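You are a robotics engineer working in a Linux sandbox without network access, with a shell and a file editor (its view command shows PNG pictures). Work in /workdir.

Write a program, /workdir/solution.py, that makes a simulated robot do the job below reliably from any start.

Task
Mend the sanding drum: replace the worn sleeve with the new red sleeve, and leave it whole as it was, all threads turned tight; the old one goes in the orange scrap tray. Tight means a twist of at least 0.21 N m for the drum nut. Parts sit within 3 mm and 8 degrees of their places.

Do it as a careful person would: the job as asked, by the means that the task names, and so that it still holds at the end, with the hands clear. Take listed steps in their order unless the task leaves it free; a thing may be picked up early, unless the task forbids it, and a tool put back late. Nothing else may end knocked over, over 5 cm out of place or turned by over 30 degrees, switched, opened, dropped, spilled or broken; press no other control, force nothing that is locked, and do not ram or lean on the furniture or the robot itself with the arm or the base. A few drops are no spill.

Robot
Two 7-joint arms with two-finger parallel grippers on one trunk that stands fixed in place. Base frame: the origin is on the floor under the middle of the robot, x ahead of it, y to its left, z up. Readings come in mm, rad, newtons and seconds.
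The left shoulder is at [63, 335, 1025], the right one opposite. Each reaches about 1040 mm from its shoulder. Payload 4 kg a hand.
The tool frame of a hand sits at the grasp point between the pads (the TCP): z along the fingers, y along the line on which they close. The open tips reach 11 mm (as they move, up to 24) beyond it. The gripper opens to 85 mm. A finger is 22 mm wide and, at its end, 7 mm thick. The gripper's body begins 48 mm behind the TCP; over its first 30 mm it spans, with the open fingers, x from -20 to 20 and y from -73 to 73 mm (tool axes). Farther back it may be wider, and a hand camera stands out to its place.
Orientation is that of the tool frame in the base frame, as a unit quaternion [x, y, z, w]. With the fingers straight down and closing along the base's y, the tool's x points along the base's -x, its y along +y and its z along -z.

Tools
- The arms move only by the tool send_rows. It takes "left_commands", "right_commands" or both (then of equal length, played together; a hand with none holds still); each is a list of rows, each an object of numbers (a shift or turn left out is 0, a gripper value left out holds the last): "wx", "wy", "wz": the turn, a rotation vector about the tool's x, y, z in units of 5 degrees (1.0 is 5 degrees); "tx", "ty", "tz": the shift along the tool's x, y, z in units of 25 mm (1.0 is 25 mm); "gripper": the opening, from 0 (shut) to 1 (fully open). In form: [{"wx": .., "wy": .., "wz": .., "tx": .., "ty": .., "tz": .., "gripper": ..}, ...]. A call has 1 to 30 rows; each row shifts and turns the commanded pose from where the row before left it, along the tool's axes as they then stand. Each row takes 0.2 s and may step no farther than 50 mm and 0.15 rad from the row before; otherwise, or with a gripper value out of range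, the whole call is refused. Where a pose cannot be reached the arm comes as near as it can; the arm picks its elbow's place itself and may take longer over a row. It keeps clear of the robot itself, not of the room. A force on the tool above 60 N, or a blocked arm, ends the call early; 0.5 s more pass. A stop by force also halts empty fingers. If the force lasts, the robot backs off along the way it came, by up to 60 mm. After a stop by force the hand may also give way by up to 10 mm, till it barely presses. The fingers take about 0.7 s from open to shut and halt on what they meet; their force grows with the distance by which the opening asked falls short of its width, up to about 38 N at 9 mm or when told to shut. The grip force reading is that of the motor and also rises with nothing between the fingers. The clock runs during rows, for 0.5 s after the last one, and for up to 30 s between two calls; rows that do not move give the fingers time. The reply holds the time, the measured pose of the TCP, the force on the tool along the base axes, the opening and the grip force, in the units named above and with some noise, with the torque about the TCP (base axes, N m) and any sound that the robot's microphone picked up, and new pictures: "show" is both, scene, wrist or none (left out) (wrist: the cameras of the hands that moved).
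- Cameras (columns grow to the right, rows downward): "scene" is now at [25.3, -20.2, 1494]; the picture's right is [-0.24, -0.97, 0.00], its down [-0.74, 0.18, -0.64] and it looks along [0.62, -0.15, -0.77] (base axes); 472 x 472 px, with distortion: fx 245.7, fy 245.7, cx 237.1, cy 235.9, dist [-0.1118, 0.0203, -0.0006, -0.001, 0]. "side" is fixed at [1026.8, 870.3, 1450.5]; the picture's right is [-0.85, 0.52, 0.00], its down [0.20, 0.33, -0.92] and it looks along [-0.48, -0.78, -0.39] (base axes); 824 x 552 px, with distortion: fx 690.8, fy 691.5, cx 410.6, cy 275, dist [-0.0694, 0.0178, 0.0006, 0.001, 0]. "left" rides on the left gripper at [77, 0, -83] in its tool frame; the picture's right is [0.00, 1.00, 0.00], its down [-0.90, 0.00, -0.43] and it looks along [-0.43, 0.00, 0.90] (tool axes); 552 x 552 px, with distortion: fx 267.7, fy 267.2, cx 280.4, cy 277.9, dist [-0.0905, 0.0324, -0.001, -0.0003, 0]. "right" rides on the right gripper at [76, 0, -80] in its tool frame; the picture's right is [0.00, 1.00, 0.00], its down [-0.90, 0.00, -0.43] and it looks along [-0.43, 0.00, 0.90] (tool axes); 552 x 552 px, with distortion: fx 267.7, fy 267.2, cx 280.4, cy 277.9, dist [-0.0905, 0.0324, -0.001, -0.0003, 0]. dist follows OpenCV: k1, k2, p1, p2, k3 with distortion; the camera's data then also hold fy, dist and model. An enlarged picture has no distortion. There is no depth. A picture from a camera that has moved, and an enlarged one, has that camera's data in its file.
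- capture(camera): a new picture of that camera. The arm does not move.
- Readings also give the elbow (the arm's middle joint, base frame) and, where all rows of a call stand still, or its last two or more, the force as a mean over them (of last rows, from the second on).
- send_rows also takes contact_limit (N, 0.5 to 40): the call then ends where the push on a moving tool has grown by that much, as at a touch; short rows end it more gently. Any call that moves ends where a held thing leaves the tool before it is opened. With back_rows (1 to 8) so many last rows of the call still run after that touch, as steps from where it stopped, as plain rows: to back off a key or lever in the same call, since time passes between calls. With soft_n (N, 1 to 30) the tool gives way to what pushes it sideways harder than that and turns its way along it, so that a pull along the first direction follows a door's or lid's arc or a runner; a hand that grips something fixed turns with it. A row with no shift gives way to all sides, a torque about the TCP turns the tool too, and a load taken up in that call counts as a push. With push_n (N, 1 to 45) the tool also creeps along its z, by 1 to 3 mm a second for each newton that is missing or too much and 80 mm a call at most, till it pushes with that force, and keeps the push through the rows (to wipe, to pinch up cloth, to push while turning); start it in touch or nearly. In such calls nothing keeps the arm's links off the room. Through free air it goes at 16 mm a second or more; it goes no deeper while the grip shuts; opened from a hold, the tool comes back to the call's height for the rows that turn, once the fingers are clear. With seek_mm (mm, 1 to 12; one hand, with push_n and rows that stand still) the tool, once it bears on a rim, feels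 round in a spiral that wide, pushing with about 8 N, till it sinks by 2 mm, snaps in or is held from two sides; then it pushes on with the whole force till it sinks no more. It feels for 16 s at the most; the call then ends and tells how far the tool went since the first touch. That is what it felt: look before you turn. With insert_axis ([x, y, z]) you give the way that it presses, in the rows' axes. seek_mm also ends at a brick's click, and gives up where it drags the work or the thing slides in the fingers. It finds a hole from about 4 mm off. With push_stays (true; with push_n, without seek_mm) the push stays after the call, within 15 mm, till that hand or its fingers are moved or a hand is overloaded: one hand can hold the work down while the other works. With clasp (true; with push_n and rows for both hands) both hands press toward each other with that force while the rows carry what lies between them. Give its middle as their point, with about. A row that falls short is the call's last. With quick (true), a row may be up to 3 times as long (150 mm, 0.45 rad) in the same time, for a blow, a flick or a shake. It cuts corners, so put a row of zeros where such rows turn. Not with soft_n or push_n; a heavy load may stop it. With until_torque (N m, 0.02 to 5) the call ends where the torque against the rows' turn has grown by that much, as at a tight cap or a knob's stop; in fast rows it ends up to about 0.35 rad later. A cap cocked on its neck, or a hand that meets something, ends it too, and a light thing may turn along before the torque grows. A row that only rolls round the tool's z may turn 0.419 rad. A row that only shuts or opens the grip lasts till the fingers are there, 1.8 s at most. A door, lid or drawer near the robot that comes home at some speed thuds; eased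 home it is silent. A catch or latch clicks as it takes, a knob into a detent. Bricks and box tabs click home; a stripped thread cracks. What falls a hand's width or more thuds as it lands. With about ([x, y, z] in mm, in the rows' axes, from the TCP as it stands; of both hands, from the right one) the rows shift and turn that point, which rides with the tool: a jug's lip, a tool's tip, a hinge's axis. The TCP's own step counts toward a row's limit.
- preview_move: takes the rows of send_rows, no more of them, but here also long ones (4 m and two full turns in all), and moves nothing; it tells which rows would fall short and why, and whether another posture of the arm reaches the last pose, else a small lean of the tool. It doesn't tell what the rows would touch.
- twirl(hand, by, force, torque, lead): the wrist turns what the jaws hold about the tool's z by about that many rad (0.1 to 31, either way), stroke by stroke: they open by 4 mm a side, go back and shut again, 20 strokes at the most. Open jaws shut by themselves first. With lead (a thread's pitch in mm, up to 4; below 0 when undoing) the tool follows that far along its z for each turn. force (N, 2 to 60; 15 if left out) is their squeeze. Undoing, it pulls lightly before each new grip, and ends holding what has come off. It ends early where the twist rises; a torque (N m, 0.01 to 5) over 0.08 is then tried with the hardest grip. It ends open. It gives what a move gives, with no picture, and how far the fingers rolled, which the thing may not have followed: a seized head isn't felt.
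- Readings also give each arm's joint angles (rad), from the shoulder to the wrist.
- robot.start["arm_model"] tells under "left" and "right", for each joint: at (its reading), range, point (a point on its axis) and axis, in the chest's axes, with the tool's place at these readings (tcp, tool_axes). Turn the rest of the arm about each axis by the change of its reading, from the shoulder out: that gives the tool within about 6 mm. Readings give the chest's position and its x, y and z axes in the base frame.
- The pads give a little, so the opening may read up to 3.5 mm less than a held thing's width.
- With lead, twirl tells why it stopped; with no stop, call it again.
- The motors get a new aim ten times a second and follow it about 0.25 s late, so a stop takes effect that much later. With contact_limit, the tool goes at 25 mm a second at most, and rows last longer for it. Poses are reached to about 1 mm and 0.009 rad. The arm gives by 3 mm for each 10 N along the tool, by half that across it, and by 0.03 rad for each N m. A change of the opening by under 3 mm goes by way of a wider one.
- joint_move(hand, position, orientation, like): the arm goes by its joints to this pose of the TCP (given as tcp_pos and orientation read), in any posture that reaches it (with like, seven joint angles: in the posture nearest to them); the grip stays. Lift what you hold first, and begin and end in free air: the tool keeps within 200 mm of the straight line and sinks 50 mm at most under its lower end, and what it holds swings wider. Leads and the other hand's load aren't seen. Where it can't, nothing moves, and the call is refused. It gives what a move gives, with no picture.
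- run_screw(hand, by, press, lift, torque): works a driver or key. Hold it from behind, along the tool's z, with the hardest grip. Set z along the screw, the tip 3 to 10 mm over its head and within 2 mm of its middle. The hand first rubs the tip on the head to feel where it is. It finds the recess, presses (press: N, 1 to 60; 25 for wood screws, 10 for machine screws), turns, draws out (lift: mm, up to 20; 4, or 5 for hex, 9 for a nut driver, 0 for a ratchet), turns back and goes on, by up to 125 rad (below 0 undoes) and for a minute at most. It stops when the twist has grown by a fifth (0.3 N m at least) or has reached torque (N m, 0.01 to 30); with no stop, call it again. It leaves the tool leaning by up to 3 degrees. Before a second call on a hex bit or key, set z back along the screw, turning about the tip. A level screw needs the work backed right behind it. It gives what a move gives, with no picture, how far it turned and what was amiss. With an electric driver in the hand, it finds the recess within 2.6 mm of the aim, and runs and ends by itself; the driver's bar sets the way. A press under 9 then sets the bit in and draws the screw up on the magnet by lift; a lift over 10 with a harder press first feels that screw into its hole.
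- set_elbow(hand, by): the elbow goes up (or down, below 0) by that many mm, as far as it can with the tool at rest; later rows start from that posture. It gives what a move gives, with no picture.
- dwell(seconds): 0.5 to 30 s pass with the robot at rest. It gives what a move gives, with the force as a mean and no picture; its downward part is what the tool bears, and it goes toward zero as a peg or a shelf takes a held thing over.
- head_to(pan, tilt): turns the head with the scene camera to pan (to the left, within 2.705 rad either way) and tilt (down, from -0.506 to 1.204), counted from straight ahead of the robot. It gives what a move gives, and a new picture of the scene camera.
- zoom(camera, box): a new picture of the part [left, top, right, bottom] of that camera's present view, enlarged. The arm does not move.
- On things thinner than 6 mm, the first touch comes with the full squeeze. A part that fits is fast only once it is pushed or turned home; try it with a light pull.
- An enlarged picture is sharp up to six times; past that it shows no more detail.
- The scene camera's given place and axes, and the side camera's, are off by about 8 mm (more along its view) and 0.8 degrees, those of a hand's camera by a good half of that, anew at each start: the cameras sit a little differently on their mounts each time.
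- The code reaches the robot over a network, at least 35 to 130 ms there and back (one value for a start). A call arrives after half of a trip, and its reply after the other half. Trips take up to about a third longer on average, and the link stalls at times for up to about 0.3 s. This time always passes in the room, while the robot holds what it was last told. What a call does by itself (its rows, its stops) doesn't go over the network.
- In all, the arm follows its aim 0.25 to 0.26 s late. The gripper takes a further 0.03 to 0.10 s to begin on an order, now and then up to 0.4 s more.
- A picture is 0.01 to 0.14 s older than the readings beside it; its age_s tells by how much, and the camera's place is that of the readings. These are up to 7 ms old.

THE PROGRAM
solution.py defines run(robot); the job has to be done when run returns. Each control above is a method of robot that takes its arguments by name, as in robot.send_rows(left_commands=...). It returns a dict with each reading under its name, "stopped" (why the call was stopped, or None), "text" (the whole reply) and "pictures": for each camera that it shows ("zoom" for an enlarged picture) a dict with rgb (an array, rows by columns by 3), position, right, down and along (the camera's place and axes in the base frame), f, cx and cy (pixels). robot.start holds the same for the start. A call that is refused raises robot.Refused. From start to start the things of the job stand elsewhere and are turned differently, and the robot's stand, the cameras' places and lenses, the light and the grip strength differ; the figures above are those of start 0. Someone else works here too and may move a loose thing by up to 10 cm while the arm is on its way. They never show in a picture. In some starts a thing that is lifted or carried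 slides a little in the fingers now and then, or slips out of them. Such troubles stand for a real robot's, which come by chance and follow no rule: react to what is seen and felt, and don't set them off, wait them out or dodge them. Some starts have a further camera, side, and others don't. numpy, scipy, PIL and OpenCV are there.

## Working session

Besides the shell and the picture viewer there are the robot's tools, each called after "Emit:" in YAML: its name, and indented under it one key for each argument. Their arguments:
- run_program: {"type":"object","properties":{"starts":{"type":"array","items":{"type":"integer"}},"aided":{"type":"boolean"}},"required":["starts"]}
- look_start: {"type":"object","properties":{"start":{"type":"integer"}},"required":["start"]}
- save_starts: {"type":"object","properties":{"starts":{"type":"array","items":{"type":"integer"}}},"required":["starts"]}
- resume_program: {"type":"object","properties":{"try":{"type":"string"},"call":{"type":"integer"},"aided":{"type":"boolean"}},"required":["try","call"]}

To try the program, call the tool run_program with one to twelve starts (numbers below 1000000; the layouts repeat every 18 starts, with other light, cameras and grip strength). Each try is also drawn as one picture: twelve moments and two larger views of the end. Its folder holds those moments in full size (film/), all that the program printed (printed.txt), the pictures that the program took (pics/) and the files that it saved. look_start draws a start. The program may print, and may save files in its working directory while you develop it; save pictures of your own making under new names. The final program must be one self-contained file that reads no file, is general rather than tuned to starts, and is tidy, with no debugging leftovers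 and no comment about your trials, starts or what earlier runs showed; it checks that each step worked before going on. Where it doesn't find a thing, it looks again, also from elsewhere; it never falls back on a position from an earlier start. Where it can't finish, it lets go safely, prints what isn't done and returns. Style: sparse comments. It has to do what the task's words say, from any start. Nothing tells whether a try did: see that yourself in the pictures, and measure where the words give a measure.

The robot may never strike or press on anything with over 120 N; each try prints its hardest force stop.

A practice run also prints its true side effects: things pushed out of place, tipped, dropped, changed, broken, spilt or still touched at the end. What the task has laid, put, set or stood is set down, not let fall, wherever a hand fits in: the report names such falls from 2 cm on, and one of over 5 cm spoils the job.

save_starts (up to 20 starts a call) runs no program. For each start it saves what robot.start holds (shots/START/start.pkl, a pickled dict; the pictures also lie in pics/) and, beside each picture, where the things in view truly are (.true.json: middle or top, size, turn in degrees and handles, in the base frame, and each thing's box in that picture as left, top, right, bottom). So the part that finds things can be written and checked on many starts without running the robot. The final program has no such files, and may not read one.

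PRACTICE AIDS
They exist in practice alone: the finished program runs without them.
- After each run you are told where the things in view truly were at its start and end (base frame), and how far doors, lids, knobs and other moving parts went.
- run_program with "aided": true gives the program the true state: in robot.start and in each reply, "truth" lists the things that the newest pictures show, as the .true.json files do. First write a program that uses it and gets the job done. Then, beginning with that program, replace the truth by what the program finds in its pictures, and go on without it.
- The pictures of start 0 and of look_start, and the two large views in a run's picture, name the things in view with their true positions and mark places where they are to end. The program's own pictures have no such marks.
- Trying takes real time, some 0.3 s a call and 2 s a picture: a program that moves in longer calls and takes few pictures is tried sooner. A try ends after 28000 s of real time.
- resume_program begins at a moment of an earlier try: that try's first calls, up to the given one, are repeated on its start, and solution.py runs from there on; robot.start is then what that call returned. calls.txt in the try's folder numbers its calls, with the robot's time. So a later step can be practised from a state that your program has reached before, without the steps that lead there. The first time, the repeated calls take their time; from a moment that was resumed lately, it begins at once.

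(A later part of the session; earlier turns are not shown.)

```bash
cd /workdir && ls && cat src/a_vision.py
```

```text
lib0.py
lib1.py
mont.py
pics
pm.py
runs
shots
solution.py
src
start0
t1.py
t2.py
truth.py
v
"""Replace the worn sleeve of the sanding drum with the new red one.

Lengths are in mm, in the base frame. A part's place is the middle of its top face.
"""
from dataclasses import dataclass

import cv2
import numpy as np
from scipy.optimize import least_squares
from scipy.spatial.transform import Rotation

UP = np.array([0.0, 0.0, 1.0])


@dataclass(frozen=True)
class Part:
    name: str
    width: float
    height: float
    depth: float  # of the finger tips under its top
    seat: float  # of its foot over the board, on the drum
    entry: float  # over the board, where its bore meets the arbor
    rims: tuple  # radius, height, half of the visible arc in degrees (below 0: the far side)
    hues: tuple = None


# Heights over the board.
TABLE, TRAY_FLOOR, TRAY_RIM, BLOCK, CORE, STUD, DRUM = -11.0, 4.0, 28.0, 30.0, 98.0, 119.2, 121.0
TRAY_SIDE, BLOCK_RADIUS, PITCH, THREAD = 110.0, 51.0, 1.25, 7.4
TIGHT = 0.21

SLEEVE_RIMS = ((25.3, 0, 180), (22.6, 0, 180), (25.5, -25.7, 50))
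NUT = Part("drum nut", 30, 14, 11.3, 107, STUD, ((14.6, -0.3, 180), (5.0, 0, 180)), (20, 130))
PLATE = Part("pressure plate", 52, 8, 6.5, 99, STUD, ((25.8, -0.3, 180), (5.0, 0, 180)))
YELLOW = Part("yellow sleeve", 51, 26, 11, 73, CORE, SLEEVE_RIMS, (33, 90))
RING = Part("parting ring", 54, 8, 6.8, 65, CORE, ((26.8, 0, 180), (22.7, 0, 180)), (205, 250))
WORN = Part("worn sleeve", 51, 26, 11, 39, CORE, SLEEVE_RIMS)
RED = Part("red sleeve", 51, 26, 11, 39, CORE, SLEEVE_RIMS, (-35, 20))
NUT_ON_DRUM = NUT.rims + ((2.9, -1.7, 180),)
DRUM_TOP = NUT_ON_DRUM + ((25.8, -14.3, 130),)
STUD_TIP = ((2.9, 0, 180), (3.9, -1.0, -80))


class Trouble(Exception):
    """A step did not work."""


class Dropped(Trouble):
    """The part has left the fingers."""


def turn(vector):
    return Rotation.from_rotvec(vector).as_matrix()


def unit(vector):
    return vector / max(np.linalg.norm(vector), 1e-9)


def at(point, z):
    return np.array([point[0], point[1], z], float)


def gap(a, b):
    return float(np.hypot(a[0] - b[0], a[1] - b[1]))


def circle(centre, radius, count=24):
    angles = np.arange(count) * 2 * np.pi / count
    return centre + radius * np.stack([np.cos(angles), np.sin(angles), 0 * angles], -1)


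class View:
    """A picture with its camera; mount and bias correct the camera's given place and axes."""

    def __init__(self, picture, mount=np.zeros(6), bias=np.zeros(3)):
        self.picture, self.rgb = picture, picture["rgb"]
        axes = np.column_stack([picture[k] for k in ("right", "down", "along")])
        self.place = np.asarray(picture["position"], float) - bias + axes @ mount[:3]
        self.axes = axes @ turn(mount[3:])
        self.f = np.array([picture["f"], picture.get("fy", picture["f"])])
        self.middle = np.array([picture["cx"], picture["cy"]])
        self.dist = np.asarray(picture.get("dist", np.zeros(5)), float)
        self.tone = cv2.GaussianBlur(np.sqrt(self.rgb.astype(np.float32) + 4), (0, 0), 0.8)
        self.hidden = np.zeros(self.rgb.shape[:2], np.float32)

    def pixel(self, points):
        q = (np.asarray(points) - self.place) @ self.axes
        depth = np.maximum(q[..., 2], 1e-3)
        x, y = q[..., 0] / depth, q[..., 1] / depth
        r2 = np.minimum(x * x + y * y, 4.0)
        k1, k2, p1, p2, k3 = self.dist
        k = 1 + r2 * (k1 + r2 * (k2 + r2 * k3))
        x, y = (x * k + 2 * p1 * x * y + p2 * (r2 + 2 * x * x),
                y * k + 2 * p2 * x * y + p1 * (r2 + 2 * y * y))
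        return np.stack([x, y], -1) * self.f + self.middle

    def ray(self, pixel):
        raw = (np.asarray(pixel, float) - self.middle) / self.f
        x, y = cv2.undistortPoints(raw.reshape(1, 1, 2), np.eye(3), self.dist).ravel()
        return unit(self.axes @ [x, y, 1.0])

    def on_level(self, point, z):
        """Where the line of sight through point meets the level z."""
        return self.place + (point - self.place) * (z - self.place[2]) / (point[2] - self.place[2])

    def scale(self, point):
        return self.f[0] / max((point - self.place) @ self.axes[:, 2], 20.0)

    def sample(self, image, pixels):
        pixels = np.clip(pixels, -9, 9999).astype(np.float32)
        if pixels.ndim == 2:
            return self.sample(image, pixels[None])[0]
        return cv2.remap(image, pixels[..., 0], pixels[..., 1], cv2.INTER_LINEAR,
                         borderMode=cv2.BORDER_REPLICATE)

    def hide(self, points):
        hull = cv2.convexHull(np.clip(self.pixel(points), -9999, 9999).astype(np.int32))
        cv2.fillConvexPoly(self.hidden, hull, 1.0)

    def shows(self, pixels):
        inside = np.all((pixels > 2) & (pixels < np.array(self.rgb.shape[1::-1]) - 3), axis=-1)
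        return inside & (self.sample(self.hidden, pixels) < 0.5)

    def colours(self, points):
        return self.sample(self.rgb, self.pixel(points))


def hsv(rgb):
    flat = cv2.cvtColor(np.float32(rgb).reshape(-1, 1, 3) / 255, cv2.COLOR_RGB2HSV)
    return np.moveaxis(flat.reshape(np.shape(rgb)), -1, 0)


def has_hue(rgb, hues, saturation=0.35):
    h, s, _ = hsv(rgb)
    return ((h - hues[0]) % 360 <= hues[1] - hues[0]) & (s > saturation)


def is_orange(rgb):
    return has_hue(rgb, (12, 45), 0.55) & (np.max(rgb, -1) > 55)


def level_grid(centre, half, step):
    ticks = np.arange(-round(half / step), round(half / step) + 1) * step
    x, y = np.meshgrid(ticks, ticks, indexing="ij")
    return np.stack([x, y, 0 * x], -1) + centre


def rim_points(rims, top, axis, eye, jaws=None):
    """Points on the visible arcs of coaxial rims, and their outward directions."""
    near = unit((eye - top) - axis * ((eye - top) @ axis) + 1e-6)
    across = np.cross(axis, near)
    points, outward = [], []
    for radius, height, arc in rims:
        count = int(np.clip(radius * abs(arc) / 45, abs(arc) / 6, 96))
        angles = np.radians(arc) * ((np.arange(count) + 0.5) * 2 / count - 1) + np.pi * (arc < 0)
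        ways = np.outer(np.cos(angles), near) + np.outer(np.sin(angles), across)
        if jaws is not None:
            ways = ways[np.abs(ways @ jaws) * radius < rims[0][0] - 1.2]
        points.append(top + axis * height + ways * radius)
        outward.append(ways)
    return np.concatenate(points), np.concatenate(outward)


def spot_rims(view, rims, guess, half, count=1):
    """The places on guess's level, up to half away, where the rims match the edges best."""
    step = max(0.3, 1.0 / view.scale(guess), half / 260)
    margin = max(r[0] for r in rims) * 1.15 + max(abs(r[1]) for r in rims) + 3
    grid = level_grid(guess, half + margin, step)
    pixels = view.pixel(grid)
    flat = cv2.GaussianBlur(view.sample(view.tone, pixels), (0, 0), 0.9)
    gx, gy = np.gradient(flat, axis=(0, 1))
    xx, xy, yy = (gx * gx).sum(-1), (gx * gy).sum(-1), (gy * gy).sum(-1)
    weight = view.shows(pixels) / (xx + yy + 0.012)

    points, outward = rim_points(rims, guess, UP, view.place)
    shrink = (view.place[2] - guess[2]) / (view.place[2] - points[:, 2:])
    offsets = (view.place + (points - view.place) * shrink - guess)[:, :2]
    n = int(margin / step)
    cells = tuple(np.clip(np.round(offsets / step).astype(int) + n, 0, 2 * n).T)
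    score = 0
    for field, value in ((xx - yy, outward[:, 0] ** 2 - outward[:, 1] ** 2),
                         (2 * xy, 2 * outward[:, 0] * outward[:, 1])):
        kernel = np.zeros((2 * n + 1, 2 * n + 1), np.float32)
        np.add.at(kernel, cells, value / len(points))
        score = score + cv2.filter2D(np.float32(field * weight), -1, kernel,
                                     borderType=cv2.BORDER_CONSTANT)
    score[np.abs(grid - guess).max(-1) > half] = -1
    found = []
    for _ in range(count):
        cell = np.unravel_index(score.argmax(), score.shape)
        found.append((float(score[cell]), grid[cell].copy()))
        cv2.circle(score, (int(cell[1]), int(cell[0])), int(6 / step) + 1, -1, -1)
    return found


def best(candidates):
    return max(candidates, key=lambda candidate: candidate[0])


@dataclass
class Fit:
    top: np.ndarray
    axis: np.ndarray
    match: float


def edges_near(view, points, tangents, window):
    """The nearest strong edge across each rim point: its pixel, direction and weight."""
    pixels = view.pixel(points)
    tangent = view.pixel(points + 0.1 * tangents) - pixels
    tangent /= np.linalg.norm(tangent, axis=1, keepdims=True) + 1e-9
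    normal = tangent[:, ::-1] * [1, -1]
    steps = np.arange(-np.ceil(window) - 2, np.ceil(window) + 2.1, 0.5)
    line = pixels[:, None] + steps[None, :, None] * normal[:, None]
    profile = sum(view.sample(view.tone, line + s * tangent[:, None]) for s in (-1.5, 0, 1.5)) / 3
    slope = np.linalg.norm(profile[:, 3:] - profile[:, :-3], axis=-1) / 1.5
    steps = steps[1:-4] + 0.75
    left, mid, right = slope[:, :-2], slope[:, 1:-1], slope[:, 2:]
    merit = np.sqrt(mid) * (mid >= left) * (mid >= right) * np.exp(-(steps / window) ** 2)
    peak = (np.arange(len(points)), merit.argmax(1))
    bend = np.minimum(left[peak] - 2 * mid[peak] + right[peak], -1e-6)
    shift = steps[peak[1]] + np.clip(0.25 * (left[peak] - right[peak]) / bend, -0.5, 0.5)
    weight = mid[peak] ** 2 / (mid[peak] ** 2 + 0.005) * (merit[peak] > 0) * view.shows(pixels)
    return pixels + shift[:, None] * normal, normal, weight


def fit_rims(view, rims, top, axis=UP, free=2, jaws=None, windows=(1.6, 1.0, 0.6, 0.5)):
    """Refine a part's pose on its edges. free: 2 (level place), 3 (height too), 5 (tilt too)."""
    scale = view.scale(top)
    for window in windows:
        points, outward = rim_points(rims, top, axis, view.place, jaws)
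        pixels, normal, weight = edges_near(view, points, np.cross(axis, outward),
                                            max(window * scale, 1.2))
        side = unit(np.cross(axis, [0.31, 0.52, 0.8]))

        def change(v):
            v = np.r_[v, np.zeros(5 - free)]
            return v[:3], turn((v[3] * side + v[4] * np.cross(axis, side)) / 25)

        def miss(v):
            shift, lean = change(v)
            moved = view.pixel((points - top) @ lean.T + top + shift)
            return ((moved - pixels) * normal).sum(1) / scale

        solved = least_squares(lambda v: np.r_[miss(v) * weight, 0.02 * v], np.zeros(free),
                               loss="cauchy", f_scale=max(window / 3, 0.4 / scale), max_nfev=12).x
        close = np.abs(miss(solved)) < max(0.45, 0.9 / scale)
        shift, lean = change(solved)
        top, axis = top + shift, lean @ axis
    return Fit(top, axis, float(np.mean(close * weight)))


def looks_like(view, part, top):
    face = view.colours(circle(top, (part.rims[0][0] + part.rims[1][0]) / 2))
    if part is NUT:
        return np.mean(has_hue(face, part.hues, 0.1) | (face.min(-1) > 215)) > 0.5
    if part.hues:
        return np.mean(has_hue(face, part.hues, 0.55 if part is RING else 0.25)) > 0.5
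    return all(np.mean(has_hue(face, other.hues, 0.6)) < 0.5 for other in (YELLOW, RING, RED))


def spot_drum(view):
    """The top of the whole drum in a wide view, told by its rims and its coloured bands."""
    found = []
    ahead = view.place + view.ray(view.middle - [0, 60])
    for drop in np.geomspace(130, 520, 30):
        middle = view.on_level(ahead, view.place[2] - drop)
        for score, top in spot_rims(view, DRUM_TOP, middle, drop, 3):
            bands = [np.mean(has_hue(view.colours(rim_points(
                [(part.width / 2, part.seat + part.height / 2 - DRUM, 45)], top, UP, view.place)[0]),
                part.hues, 0.4)) for part in (YELLOW, RING)]
            if score > 0.4 and bands[0] > 0.4:
                found.append((score + 0.1 * sum(bands), top))
    return best(found)[1] if found else None


def spot_tray_afar(view):
    """The tray's rough place in a distant view; its range follows from its size."""
    mask = is_orange(view.rgb) & has_hue(view.rgb, (18, 42), 0.62) & (view.rgb.max(-1) > 80)
    mask = cv2.morphologyEx(np.uint8(mask), cv2.MORPH_CLOSE, np.ones((3, 3)))
    count, labels, stats, middles = cv2.connectedComponentsWithStats(mask)
    found = []
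    for i in range(1, count):
        ray, area = view.ray(middles[i]), stats[i, cv2.CC_STAT_AREA]
        face = TRAY_SIDE * (TRAY_SIDE * abs(ray[2]) + 0.6 * TRAY_RIM * np.hypot(*ray[:2]))
        place = view.place + ray * view.f[0] * np.sqrt(face / area / (ray @ view.axes[:, 2]) ** 2)
        if 200 < place[0] < 1000 and abs(place[1]) < 700 and 500 < place[2] < 1050:
            around = cv2.dilate(np.uint8(labels == i), np.ones((13, 13))) > 0
            found.append((np.mean(has_hue(view.rgb[around], (185, 235), 0.2)), place))
    return best(found)[1] if found and best(found)[0] > 0.03 else None


def square(centre, side, angle, count=9):
    edge = np.array([[side / 2, t, 0] for t in np.linspace(-side / 2, side / 2, count)[1:]])
    return centre + np.concatenate([edge @ turn(UP * (angle + k * np.pi / 2)).T for k in range(4)])


def spot_tray(view, guess, half):
    """The middle of the tray's rim and its turn, or None if too little of it shows."""
    step = 2.0
    grid = level_grid(guess, half + TRAY_SIDE, step)
    pixels = view.pixel(grid)
    orange = is_orange(view.sample(view.rgb, pixels))
    votes = np.float32(view.shows(pixels) * np.where(orange, 1, -1))
    cells = level_grid(np.zeros(3), 0.85 * TRAY_SIDE, step)
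    found = []
    for angle in np.radians(np.arange(0, 90, 5)):
        out = np.abs(cells @ turn(UP * angle)).max(-1) - TRAY_SIDE / 2
        kernel = 1.0 * ((out > -18) & (out < 0)) - 0.8 * ((out > 1) & (out < 12))
        score = cv2.filter2D(votes, -1, np.float32(kernel / np.abs(kernel).sum()))
        cell = np.unravel_index(score.argmax(), score.shape)
        found.append((score[cell], grid[cell].copy(), angle))
    score, middle, angle = best(found)
    return (middle, angle) if score > 0.6 else None


def bare_board(view, drum):
    """Points on the board's level, and how far around each of them the bare board shows."""
    step = 2.0
    grid = level_grid(drum, 230, step)
    pixels = view.pixel(grid)
    rgb = cv2.GaussianBlur(np.float32(view.sample(view.rgb, pixels)), (0, 0), 1.0)
    bluish = view.shows(pixels) & has_hue(rgb, (180, 245), 0.15)
    if not bluish.any():
        return grid, np.zeros(bluish.shape)
    tint = np.log((rgb[..., 1:] + 4) / (rgb[..., :1] + 4))
    usual = np.median(tint[bluish], axis=0)
    bare = np.uint8(bluish & (np.abs(tint - usual) < [0.25, 0.42]).all(-1))
    bare = np.pad(cv2.morphologyEx(bare, cv2.MORPH_CLOSE, np.ones((2, 2))), 1)
    return grid, step * cv2.distanceTransform(bare, cv2.DIST_L2, 5)[1:-1, 1:-1]
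```

```bash
cd /workdir && cat src/b_arm.py && cat lib1.py && cat truth.py mont.py pm.py t2.py
```

```text
def tip_reach(width):
    """How far the finger tips stand beyond the TCP at this opening."""
    return np.sqrt(57.5 ** 2 - (width / 2 - 5.5) ** 2) - 33.3


def hand_axes(yaw, lean=np.zeros(3)):
    return turn(lean) @ turn(UP * yaw) @ np.diag([-1.0, 1.0, -1.0])


def hand_boxes(width):
    """The hand as boxes: from x, to x, half span in y, height of the underside over the TCP."""
    return ((-12, 12, width / 2 + 8, -tip_reach(width) - 3), (-18, 18, width / 2 + 20, -2),
            (-21, 21, width / 2 + 32, 14), (-46, 46, 50, 74), (40, 104, 26, 58))


class Arm:
    """One arm, with its commanded pose kept as place, yaw and lean."""

    def __init__(self, robot, side):
        self.robot, self.side, self.reply = robot, side, robot.start
        model = robot.start["arm_model"][side]
        joints, tcp = np.array(model["point"]), np.array(model["tcp"])
        self.shoulder = robot.start["chest position"] + joints[1] @ robot.start["chest axes"]
        self.span = np.linalg.norm(np.diff(joints[1::2], axis=0), axis=1).sum() - 9
        self.length = np.linalg.norm(tcp - joints[5])
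        self.wrist_sign = -np.sign(np.dot(model["axis"][6], tcp - joints[6]))
        self.wrist_limit = model["range"][6][1]
        self.yaw, self.shut = 0.0, False
        self.take_over()

    def read(self, name):
        return np.array(self.reply[f"{self.side}_{name}"], float)

    @property
    def place(self):
        return self.read("tcp_pos")

    @property
    def axes(self):
        return Rotation.from_quat(self.read("orientation")).as_matrix()

    def measured_turn(self):
        z = self.axes[:, 2]
        lean = unit(np.cross(-UP, z)) * np.arctan2(np.hypot(*z[:2]), -z[2])
        y = turn(-lean) @ self.axes[:, 1]
        return self.yaw + (np.arctan2(-y[0], y[1]) - self.yaw + np.pi) % (2 * np.pi) - np.pi, lean

    def take_over(self):
        self.aim, (self.yaw, self.lean) = self.place, self.measured_turn()

    def yaw_range(self, margin):
        middle = self.yaw - self.wrist_sign * self.read("joint angles")[6]
        return middle - self.wrist_limit + margin, middle + self.wrist_limit - margin

    def stretch(self, point, lean=np.zeros(3)):
        """How far the wrist would lie beyond the arm's reach."""
        wrist = point + turn(lean) @ UP * self.length
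        return np.linalg.norm(wrist - self.shoulder, axis=-1) - self.span

    def lean_to_reach(self, point):
        way = unit(np.cross(at(point - self.shoulder, 0), UP))
        leans = (way * angle for angle in np.arange(0, 0.7, 0.005))
        return next((lean for lean in leans if self.stretch(point, lean) <= 0), way * 0.7)

    def send(self, rows, **options):
        self.reply = self.robot.send_rows(**{f"{self.side}_commands": rows}, **options)
        return self.reply["stopped"]

    def go(self, point, yaw=None, lean=None, step=35, spin=0.14, pivot=np.zeros(3), width=None,
           rest=0, **options):
        """Move the TCP to point, turning about pivot (tool frame). Tells why it stopped early."""
        point = np.array(point, float)
        yaw = self.yaw if yaw is None else yaw
        lean = self.lean_to_reach(point) if lean is None else lean
        start, yaw0, lean0 = self.aim, self.yaw, self.lean
        angle = abs(yaw - yaw0) + np.linalg.norm(lean - lean0)
        count = int(max(1, np.ceil(np.linalg.norm(point - start) / step), np.ceil(angle / spin)))
        ends = start + hand_axes(yaw0, lean0) @ pivot, point + hand_axes(yaw, lean) @ pivot
        poses = []
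        for t in np.linspace(0, 1, count + 1):
            turns = yaw0 + t * (yaw - yaw0), lean0 + t * (lean - lean0)
            poses.append((ends[0] + t * (ends[1] - ends[0]) - hand_axes(*turns) @ pivot, *turns))
        rows = [self.row(a, b, width) for a, b in zip(poses, poses[1:])] + [{}] * rest
        for first in range(0, len(rows), 30):
            stopped = self.send(rows[first:first + 30], **options)
            self.aim, self.yaw, self.lean = poses[min(first + 30, count)]
            if stopped:
                self.catch_up(poses[first:first + 31] or poses[-1:])
                return stopped
        off = Rotation.from_matrix(self.axes.T @ hand_axes(yaw, lean)).magnitude()
        if np.linalg.norm(self.place - point) > 6 or off > 0.04:
            self.take_over()
            return "fell short"
        return None

    def row(self, a, b, width):
        axes = hand_axes(*a[1:])
        shift = axes.T @ (b[0] - a[0]) / 25
        spin = Rotation.from_matrix(axes.T @ hand_axes(*b[1:])).as_rotvec(degrees=True) / 5
        row = dict(zip(("tx", "ty", "tz", "wx", "wy", "wz"), np.round([*shift, *spin], 6).tolist()))
        if width is not None:
            row["gripper"], self.shut = float(np.clip(width / 85, 0, 1)), False
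        return row

    def catch_up(self, poses):
        """After a stop the commanded pose lies on the path, as far along as the tool got."""
        path = np.array([np.r_[place, yaw, lean] for place, yaw, lean in poses])
        ticks = np.linspace(0, len(path) - 1, 2000)
        path = np.stack([np.interp(ticks, np.arange(len(path)), c) for c in path.T], -1)
        self.yaw = path[0, 3]
        yaw, _ = self.measured_turn()
        turned = (path[:, 3] - yaw + np.pi) % (2 * np.pi) - np.pi
        off = np.linalg.norm(path[:, :3] - self.place, axis=1) + 100 * np.abs(turned)
        pose = path[off.argmin()]
        self.aim, self.yaw, self.lean = pose[:3], pose[3], pose[4:]
        if off.min() > 5:
            self.take_over()

    def shift(self, by, **options):
        return self.go(self.aim + by, lean=self.lean, **options)

    def roll(self, yaw, rise=0.0, spin=0.41, **options):
        return self.go(self.aim + turn(self.lean) @ UP * rise, yaw, self.lean, spin=spin, **options)

    def fingers(self, width):
        self.shut = width == 0
        self.send([{"gripper": float(np.clip(width / 85, 0, 1))}])
        for _ in range(3):
            before = self.read("width")
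            if self.read("grip_force") > 15 if self.shut else abs(before - width) < 3:
                break
            self.send([{}])

    def home_in(self, point, tolerance, tries=3, **options):
        """Work off the arm's own error by its readings."""
        for _ in range(tries):
            error = point - self.place
            if np.linalg.norm(error) < tolerance or np.linalg.norm(error) > 8:
                break
            self.shift(error, **options)

    def holds(self, part):
        return abs(self.read("width") - part.width + 1) < 4 and self.read("grip_force") > 8


class Eye:
    """The hand's camera, calibrated on the drum."""

    def __init__(self, arm):
        self.arm, self.mount, self.bias = arm, np.zeros(6), np.zeros(3)
        self.first = arm.robot.start["pictures"][arm.side]
        given = View(self.first)
        self.offset = arm.axes.T @ (given.place - arm.place)
        self.turned = arm.axes.T @ given.axes
        self.sightings = []

    def view(self, picture, held=None):
        view = View(picture, self.mount, self.bias)
        given = View(picture, bias=self.bias)
        view.hand_axes = given.axes @ self.turned.T
        view.hand_place = given.place - view.hand_axes @ self.offset
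        width = float(self.arm.read("width"))
        outlines = [[(x, y, z) for x in (-21, 21) for y in (-76, 76) for z in (-42, -75)]]
        for sign in (-1, 1):
            outlines.append([(x, sign * (width / 2 + y), z) for x in (-12, 12)
                             for y, z in ((1, tip_reach(width) + 1), (9, tip_reach(width) + 1), (1, -20))]
                            + [(x, sign * y, -42) for x in (-21, 21) for y in (10, width / 2 + 38)][1::2])
        if held is not None:
            outlines.append(np.concatenate([circle(UP * (tip_reach(width) - held.depth + z),
                                                   held.width / 2 + 4) for z in (-2, held.height + 6)]))
        for outline in outlines:
            view.hide(view.hand_place + np.array(outline) @ view.hand_axes.T)
        return view

    def wide(self, held=None):
        return self.view(self.arm.robot.capture(camera=self.arm.side)["pictures"][self.arm.side], held)

    def close(self, point, half):
        axes = self.arm.axes @ self.turned
        whole = View(dict(self.first, position=self.arm.place + self.arm.axes @ self.offset,
                          right=axes[:, 0], down=axes[:, 1], along=axes[:, 2]), self.mount)
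        size = np.array(whole.rgb.shape[1::-1])
        half = np.clip(half * whole.scale(point), size[0] / 12, size.min() / 2 - 1)
        middle = np.clip(whole.pixel(point), half, size - half)
        box = [int(round(v)) for v in (*(middle - half), *(middle + half))]
        return self.view(self.arm.robot.zoom(camera=self.arm.side, box=box)["pictures"]["zoom"])

    def note(self, view, point):
        self.sightings.append((View(view.picture), view.axes.T @ (point - view.place),
                               self.arm.place, self.arm.axes))

    def calibrate(self, point, height=None):
        """Solve for the mount and for the one point seen in all sightings; also gives the misfit."""
        rows = [np.hstack([axes, np.eye(3)]) for *_, axes in self.sightings] + [0.2 * np.eye(6)[3:]]
        gaps = [given.place - place for given, _, place, _ in self.sightings] + [np.zeros(3)]
        solved = np.linalg.lstsq(np.vstack(rows), np.concatenate(gaps), rcond=None)[0]
        self.offset, self.bias = solved[:3], solved[3:]
        self.turned = Rotation.from_matrix(
            [axes.T @ given.axes for given, *_, axes in self.sightings]).mean().as_matrix()

        def misses(v):
            out = []
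            for given, seen, *_ in self.sightings:
                miss = turn(-v[3:6]) @ (given.axes.T @ (v[6:] - given.place + self.bias) - v[:3]) - seen
                along = miss @ unit(seen)
                out += [*(miss - along * unit(seen)) / 0.2, along / (0.012 * np.linalg.norm(seen))]
            return np.r_[out, v[:3] / 5, v[3:6] / 0.009, 0 if height is None else (v[8] - height) / 0.2]

        result = least_squares(misses, np.r_[self.mount, point], loss="soft_l1", f_scale=1.5,
                               x_scale=[1, 1, 1, 0.01, 0.01, 0.01, 1, 1, 1])
        self.mount = result.x[:6]
        return result.x[6:], 0.2 * np.linalg.norm(result.fun[:-7].reshape(-1, 4)[:, :3], axis=1)
import numpy as np, pickle, cv2, time
from scipy.spatial.transform import Rotation as Rot
np.set_printoptions(precision=2,suppress=True,linewidth=200)
def down(yaw):
    return Rot.from_euler('z',yaw).as_matrix()@np.diag([-1.,1,-1])
class Arm:
    def __init__(s,robot,hand):
        s.r=robot;s.h=hand;s.last=robot.start;s.cp=s.pos();s.cR=s.rot()
    def pos(s): return np.array(s.last[s.h+'_tcp_pos'],float)
    def rot(s): return Rot.from_quat(s.last[s.h+'_orientation']).as_matrix()
    def call(s,name,tag='',**k):
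        l=getattr(s.r,name)(**k);h=s.h
        if h+'_tcp_pos' in l:
            s.last=l
            print(name,tag,'t',l['time_s'],l[h+'_tcp_pos'],'err',s.pos()-s.cp,Rot.from_matrix(s.rot()@s.cR.T).as_rotvec(degrees=True),'F',l[h+'_ft_force'],'M',l[h+'_moment'],'w',l[h+'_width'],l[h+'_grip_force'],'q7',l[h+'_joint angles'][6],l['stopped'] or '')
        return l
    def rows(s,rows,tag='',**k):
        for r in rows:
            s.cp=s.cp+s.cR@np.array([r.get('t'+a,0) for a in 'xyz'])*25
            s.cR=s.cR@Rot.from_rotvec(np.radians([5*r.get('w'+a,0) for a in 'xyz'])).as_matrix()
        l=s.call('send_rows',tag,**{s.h+'_commands':rows},**k)
        if l['stopped']: s.cp=s.pos()
        return l
    def plan(s,p,R=None,step=40,turn=0.145,grip=None):
        p0,R0=s.cp,s.cR
        if R is None:R=R0
        rv=Rot.from_matrix(R0.T@R).as_rotvec();d=np.array(p)-p0
        n=int(max(1,np.ceil(np.linalg.norm(d)/step),np.ceil(np.linalg.norm(rv)/turn)))
        out=[]
        for i in range(n):
            Ri=R0@Rot.from_rotvec(rv*i/n).as_matrix()
            t=Ri.T@d/n/25;w=np.degrees(rv/n)/5
            r=dict(tx=t[0],ty=t[1],tz=t[2],wx=w[0],wy=w[1],wz=w[2])
            if grip is not None:r['gripper']=grip
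            out.append({a:float(b) for a,b in r.items()})
        return out
    def go(s,p,R=None,step=40,grip=None,tag='',**k):
        rows=s.plan(p,R,step,grip=grip)
        for i in range(0,len(rows),30): l=s.rows(rows[i:i+30],tag,**k)
        return l
    def roll(s,ang):
        n=int(np.ceil(abs(ang)/0.41));return s.rows([dict(wz=float(np.degrees(ang/n)/5))]*n,'roll')
    def grip(s,g,**k): return s.rows([dict(gripper=g)],**k)
    def snap(s,tag,box=None,cam=None):
        cam=cam or s.h
        l=s.call('zoom',camera=cam,box=[int(b) for b in box]) if box is not None else s.call('capture',camera=cam)
        p=l['pictures']['zoom' if box is not None else cam]
        pickle.dump(dict(pic=p,pos=s.pos(),rot=s.rot(),cp=s.cp,cR=s.cR,width=s.last[s.h+'_width'],truth=l.get('truth')),open(f'{tag}.pkl','wb'))
        if cam==s.h: print('   snap',tag,s.rot().T@(p['position']-s.pos()))
        return p
    def look(s,tag,P,half):
        c=s.rot().T@(np.array(P)-s.pos())-[77,0,-82]
        x=c[1];y=c@[-.902,0,-.431];z=c@[-.431,0,.902]
        u=280+268*x/z;v=278+268*y/z;h=max(46,268*half/z)
        return s.snap(tag,[u-h,v-h,u+h,v+h])
def truth(l): return {x['name']:x for x in l['truth']}
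import json,glob,pickle
def things(s):
    d={}
    for f in glob.glob(f'shots/{s}/pics/*.true.json'):
        for t in json.load(open(f))['things']: d[t['name']]=t
    return d
if __name__=='__main__':
  import sys
  for s in (map(int,sys.argv[1:]) if len(sys.argv)>1 else range(18)):
    st=pickle.load(open(f'shots/{s}/start.pkl','rb'))
    print('==',s,st['left_tcp_pos'],st['right_tcp_pos'],st['chest position'],st['head pan, tilt'],list(st['pictures']), st['left_orientation'])
    for n,t in sorted(things(s).items(),key=lambda x:x[1].get('centre',x[1].get('top'))[2]):
        print('  ',n,t.get('centre',t.get('top')),t.get('size'),t.get('yaw'),t.get('foot_top_z'))
import sys,cv2,numpy as np
def mont(ims,cols,out,size=None):
    if size: ims=[cv2.resize(i,size,interpolation=cv2.INTER_AREA if i.shape[1]>size[0] else cv2.INTER_CUBIC) for i in ims]
    h=max(i.shape[0] for i in ims);w=max(i.shape[1] for i in ims)
    rows=(len(ims)+cols-1)//cols
    M=np.zeros((rows*h,cols*w,3),np.uint8)
    for k,i in enumerate(ims):
        M[k//cols*h:k//cols*h+i.shape[0],k%cols*w:k%cols*w+i.shape[1]]=i
    cv2.imwrite(out,M)
if __name__=='__main__':
    out=sys.argv[1];cols=int(sys.argv[2]);sz=int(sys.argv[3])
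    ims=[]
    for f in sys.argv[4:]:
        i=cv2.imread(f)
        if sz: i=cv2.resize(i,(sz,int(sz*i.shape[0]/i.shape[1])),interpolation=cv2.INTER_AREA if i.shape[1]>sz else cv2.INTER_CUBIC)
        cv2.putText(i,'/'.join(f.split('/')[-3::2])[-30:],(3,12),0,0.45,(0,255,255),1)
        ims.append(i)
    mont(ims,cols,out)
import sys,pickle,cv2,glob
from mont import mont
out,cols,sz=sys.argv[1],int(sys.argv[2]),int(sys.argv[3]);ims=[]
for f in sys.argv[4:]:
    i=pickle.load(open(f,'rb'))['pic']['rgb'][...,::-1].copy()
    i=cv2.resize(i,(sz,int(sz*i.shape[0]/i.shape[1])),interpolation=cv2.INTER_AREA)
    cv2.putText(i,f[5:],(3,12),0,0.4,(0,255,255),1);ims.append(i)
mont(ims,cols,out)
import pickle,sys,time,glob,json
exec(open('src/a_vision.py').read())
from truth import things
np.set_printoptions(precision=0,suppress=True,linewidth=200)
E=[]
for f in sorted(glob.glob('shots/*/start.pkl'),key=lambda f:int(f.split('/')[1])):
    s=int(f.split('/')[1]);st=pickle.load(open(f,'rb'));T=things(s)
    p=spot_tray_afar(View(st['pictures']['scene']))
    o=[s,None if p is None else p-T['scrap']['top']]
    if len(sys.argv)>1:
      for h in ('left','right'):
        t=time.time();d=spot_drum(View(st['pictures'][h]))
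        o.append(None if d is None else d-T['drum nut']['centre']-UP*7)
      o.append(round(time.time()-t,1))
    print(*o,end=' | ' if len(sys.argv)==1 else '\n')
```

View /workdir/start0/pics/000_scene.png

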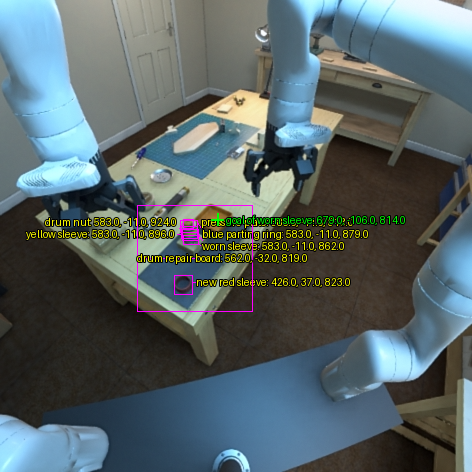

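```bash
cd /workdir && python mont.py v/scenes.png 6 300 $(for i in $(seq 0 17); do ls shots/$i/pics/*scene.png; done) && python truth.py 0 4 && cat solution.py && ls runs runs/007_start2
```

```text
== 0 [355.6, 122.1, 1180.1] [407.9, -212.2, 1166.3] [0.0, 0.1, 1024.9] [-0.243, 0.873] ['scene', 'right', 'left', 'side'] [0.0, 1.0, 0.0, 0.0]
   scrap [679.0, -106.0, 814.0] [104.0, 104.0] 135.0 None
   drum repair board [562.0, -32.0, 819.0] [400.0, 210.0, 41.0] 135.0 [799.0, 840.0]
   new red sleeve [426.0, 37.0, 823.0] [51.0, 51.0, 26.0] -143.0 [810.0, 836.0]
   worn sleeve [583.0, -11.0, 862.0] [51.0, 51.0, 26.0] 135.0 [849.0, 875.0]
   drum arbor [583.0, -11.0, 870.0] [54.0, 54.0, 119.0] 135.0 [810.0, 929.0]
   blue parting ring [583.0, -11.0, 879.0] [54.0, 54.0, 8.0] 135.0 [875.0, 883.0]
   yellow sleeve [583.0, -11.0, 896.0] [51.0, 51.0, 26.0] 135.0 [883.0, 909.0]
   pressure plate [583.0, -11.0, 913.0] [52.0, 52.0, 8.0] 135.0 [909.0, 917.0]
   drum nut [583.0, -11.0, 924.0] [30.0, 30.0, 14.0] 135.0 [917.0, 931.0]
== 4 [357.1, 118.5, 1145.0] [426.5, -171.8, 1154.2] [-0.2, 0.1, 1024.8] [-0.237, 1.005] ['scene', 'right', 'left', 'side'] [0.0, 1.0, 0.0, 0.0]
   scrap [750.0, -106.0, 814.0] [104.0, 104.0] 135.0 None
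   drum repair board [633.0, -32.0, 819.0] [400.0, 210.0, 41.0] 135.0 [799.0, 840.0]
   new red sleeve [554.0, 69.0, 823.0] [51.0, 51.0, 26.0] 164.0 [810.0, 836.0]
   worn sleeve [654.0, -11.0, 862.0] [51.0, 51.0, 26.0] 135.0 [849.0, 875.0]
   drum arbor [654.0, -11.0, 870.0] [54.0, 54.0, 119.0] 135.0 [810.0, 929.0]
   blue parting ring [654.0, -11.0, 879.0] [54.0, 54.0, 8.0] 135.0 [875.0, 883.0]
   yellow sleeve [654.0, -11.0, 896.0] [51.0, 51.0, 26.0] 135.0 [883.0, 909.0]
   pressure plate [654.0, -11.0, 913.0] [52.0, 52.0, 8.0] 135.0 [909.0, 917.0]
   drum nut [654.0, -11.0, 924.0] [30.0, 30.0, 14.0] 135.0 [917.0, 931.0]
exec(open('/workdir/lib1.py').read())
def run(robot):
    T=truth(robot.start)
    c=np.array(T['drum nut']['centre'])+[0,0,7]
    B=np.array(T['drum repair board']['centre'])
    a=Arm(robot,'right');b=Arm(robot,'left')
    b.go([330,330,1200])
    a.go([B[0]-40,B[1],1120],down(0))
    a.snap('survey');a.snap('scene',cam='scene')
    a.look('survey_z',c,60)
    a.go(c+[0,0,130],down(0));a.look('c0',c,45)
    a.go(c+[0,0,40],down(0));a.look('c1',c,36)
    a.call('dwell',seconds=0.5);a.look('c1b',c,36)
    a.rows([{}],'zero')
    for d in ([.3,0,0],[.3,0,0],[0,.3,0],[0,-.3,0],[-.6,0,0],[0,0,-1],[0,0,1]):
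        a.go(a.cp+d,tag=str(d))
    a.look('c1c',c,36)
    for i in range(3):
        a.roll(np.pi/2);a.look(f'c{2+i}',c,36)
    a.go(c+[0,0,130]);a.look('c5',c,45)
    a.roll(-np.pi/2);a.look('c6',c,45)
    R=a.cR
    for i,t in enumerate(([0.4,0,0],[-0.4,0,0])):
        Rt=R@Rot.from_rotvec(t).as_matrix()
        a.go(c-Rt[:,2]*60,Rt);a.look(f'c{7+i}',c,36)
    a.go(c+[0,0,35],R,grip=0)
    a.go(c+[0,0,18],R,step=2,contact_limit=3)
    a.rows([{}]*3)
    a.snap('touch')
runs:
002_start0
003_start0
004_start0
005_start0
006_start0
007_start2
007_start4
007_start7

runs/007_start2:
c0.pkl
c1.pkl
c1b.pkl
c1c.pkl
c2.pkl
c3.pkl
c4.pkl
c5.pkl
c6.pkl
c7.pkl
c8.pkl
calls.txt
film
film.png
pics
printed.txt
scene.pkl
solution.py
survey.pkl
survey_z.pkl
touch.pkl
```

View /workdir/v/scenes.png

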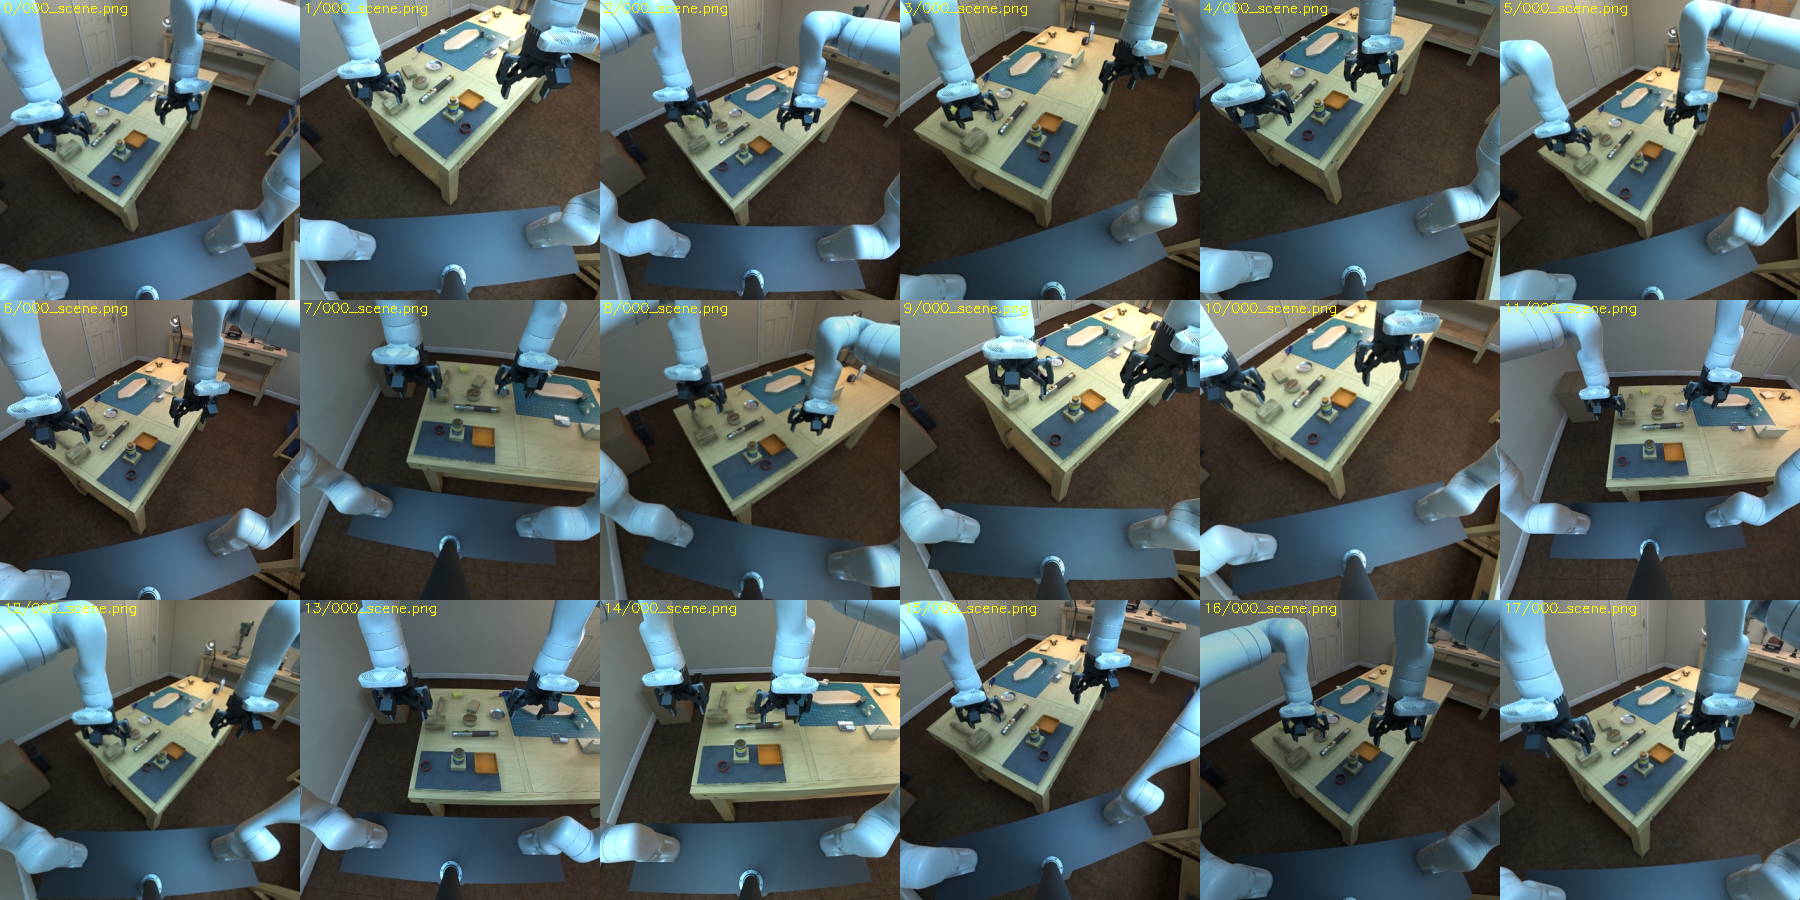

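```bash
cd /workdir && python pm.py v/a.png 4 420 runs/007_start{2,7,4}/survey.pkl runs/007_start2/survey_z.pkl runs/006_start0/{nut,plate,yellow,ring}1.pkl runs/006_start0/{nut,plate,yellow,worn}3.pkl && cat runs/006_start0/solution.py
```

```text
exec(open('/workdir/lib0.py').read())
def show(l,names):
    T=truth(l)
    print('    ',[(n,T[n]['centre'],T[n]['yaw'],T[n]['tilt']) for n in names if n in T])
def reach(w): return 11+np.sqrt(57.5**2-(37-(85-w)/2)**2)-44
def run(robot):
    a=Arm(robot,'right')
    a.call('dwell',seconds=0.5)
    c=np.array([583.3,-10.6,0])
    B=np.array([562,-32.,0]);u=np.array([-.7071,.7071,0]);v=np.array([-.7071,-.7071,0])
    R=down(0)
    a.go([583.3,-10.6,950],R)
    a.grip(0.1)
    def place(tag,xy,z,name,w):
        a.go(c+[0,0,a.pos()[2]+25],step=4)
        a.go(c+[0,0,985],step=20)
        a.snap(tag+'1',[200,220,360,380])
        a.go(xy+[0,0,985],R)
        a.go(xy+[0,0,z+10],R)
        a.go(xy+[0,0,z-4],R,step=1,contact_limit=3)
        a.grip(min(1,(w+16)/85))
        a.go(xy+[0,0,z+50],R,grip=1)
        a.snap(tag+'2',[200,220,360,380])
        a.go(xy+[0,0,985],R)
        a.go(c+[0,0,985],R)
        a.go(c+[0,0,960],R)
        a.snap(tag+'3',[200,220,360,380])
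    def take(z,w):
        a.go(c+[0,0,z+reach(w)],R,step=10)
        a.go(c+[0,0,z+reach(w)],R,step=10)
        a.grip(0.)
        a.rows([{}]*3)
    place('nut',B+u*-150+v*70,810+950-924.4,'drum nut',30)
    take(910,52)
    place('plate',B+u*-80+v*65,811+reach(52),'',52)
    take(892,51)
    place('yellow',B+u*10+v*65,819+reach(51),'',51)
    take(876,54)
    place('ring',B+u*80+v*65,811+reach(54),'',54)
    take(858,51)
    place('worn',np.array([679,-106,0.]),814+9+reach(51),'',51)
    a.go([540,-10,1020],R)
    a.snap('all')
    a.snap('side',[230,310,500,460],cam='side')
    a.snap('side2',[315,315,410,410],cam='side')
```

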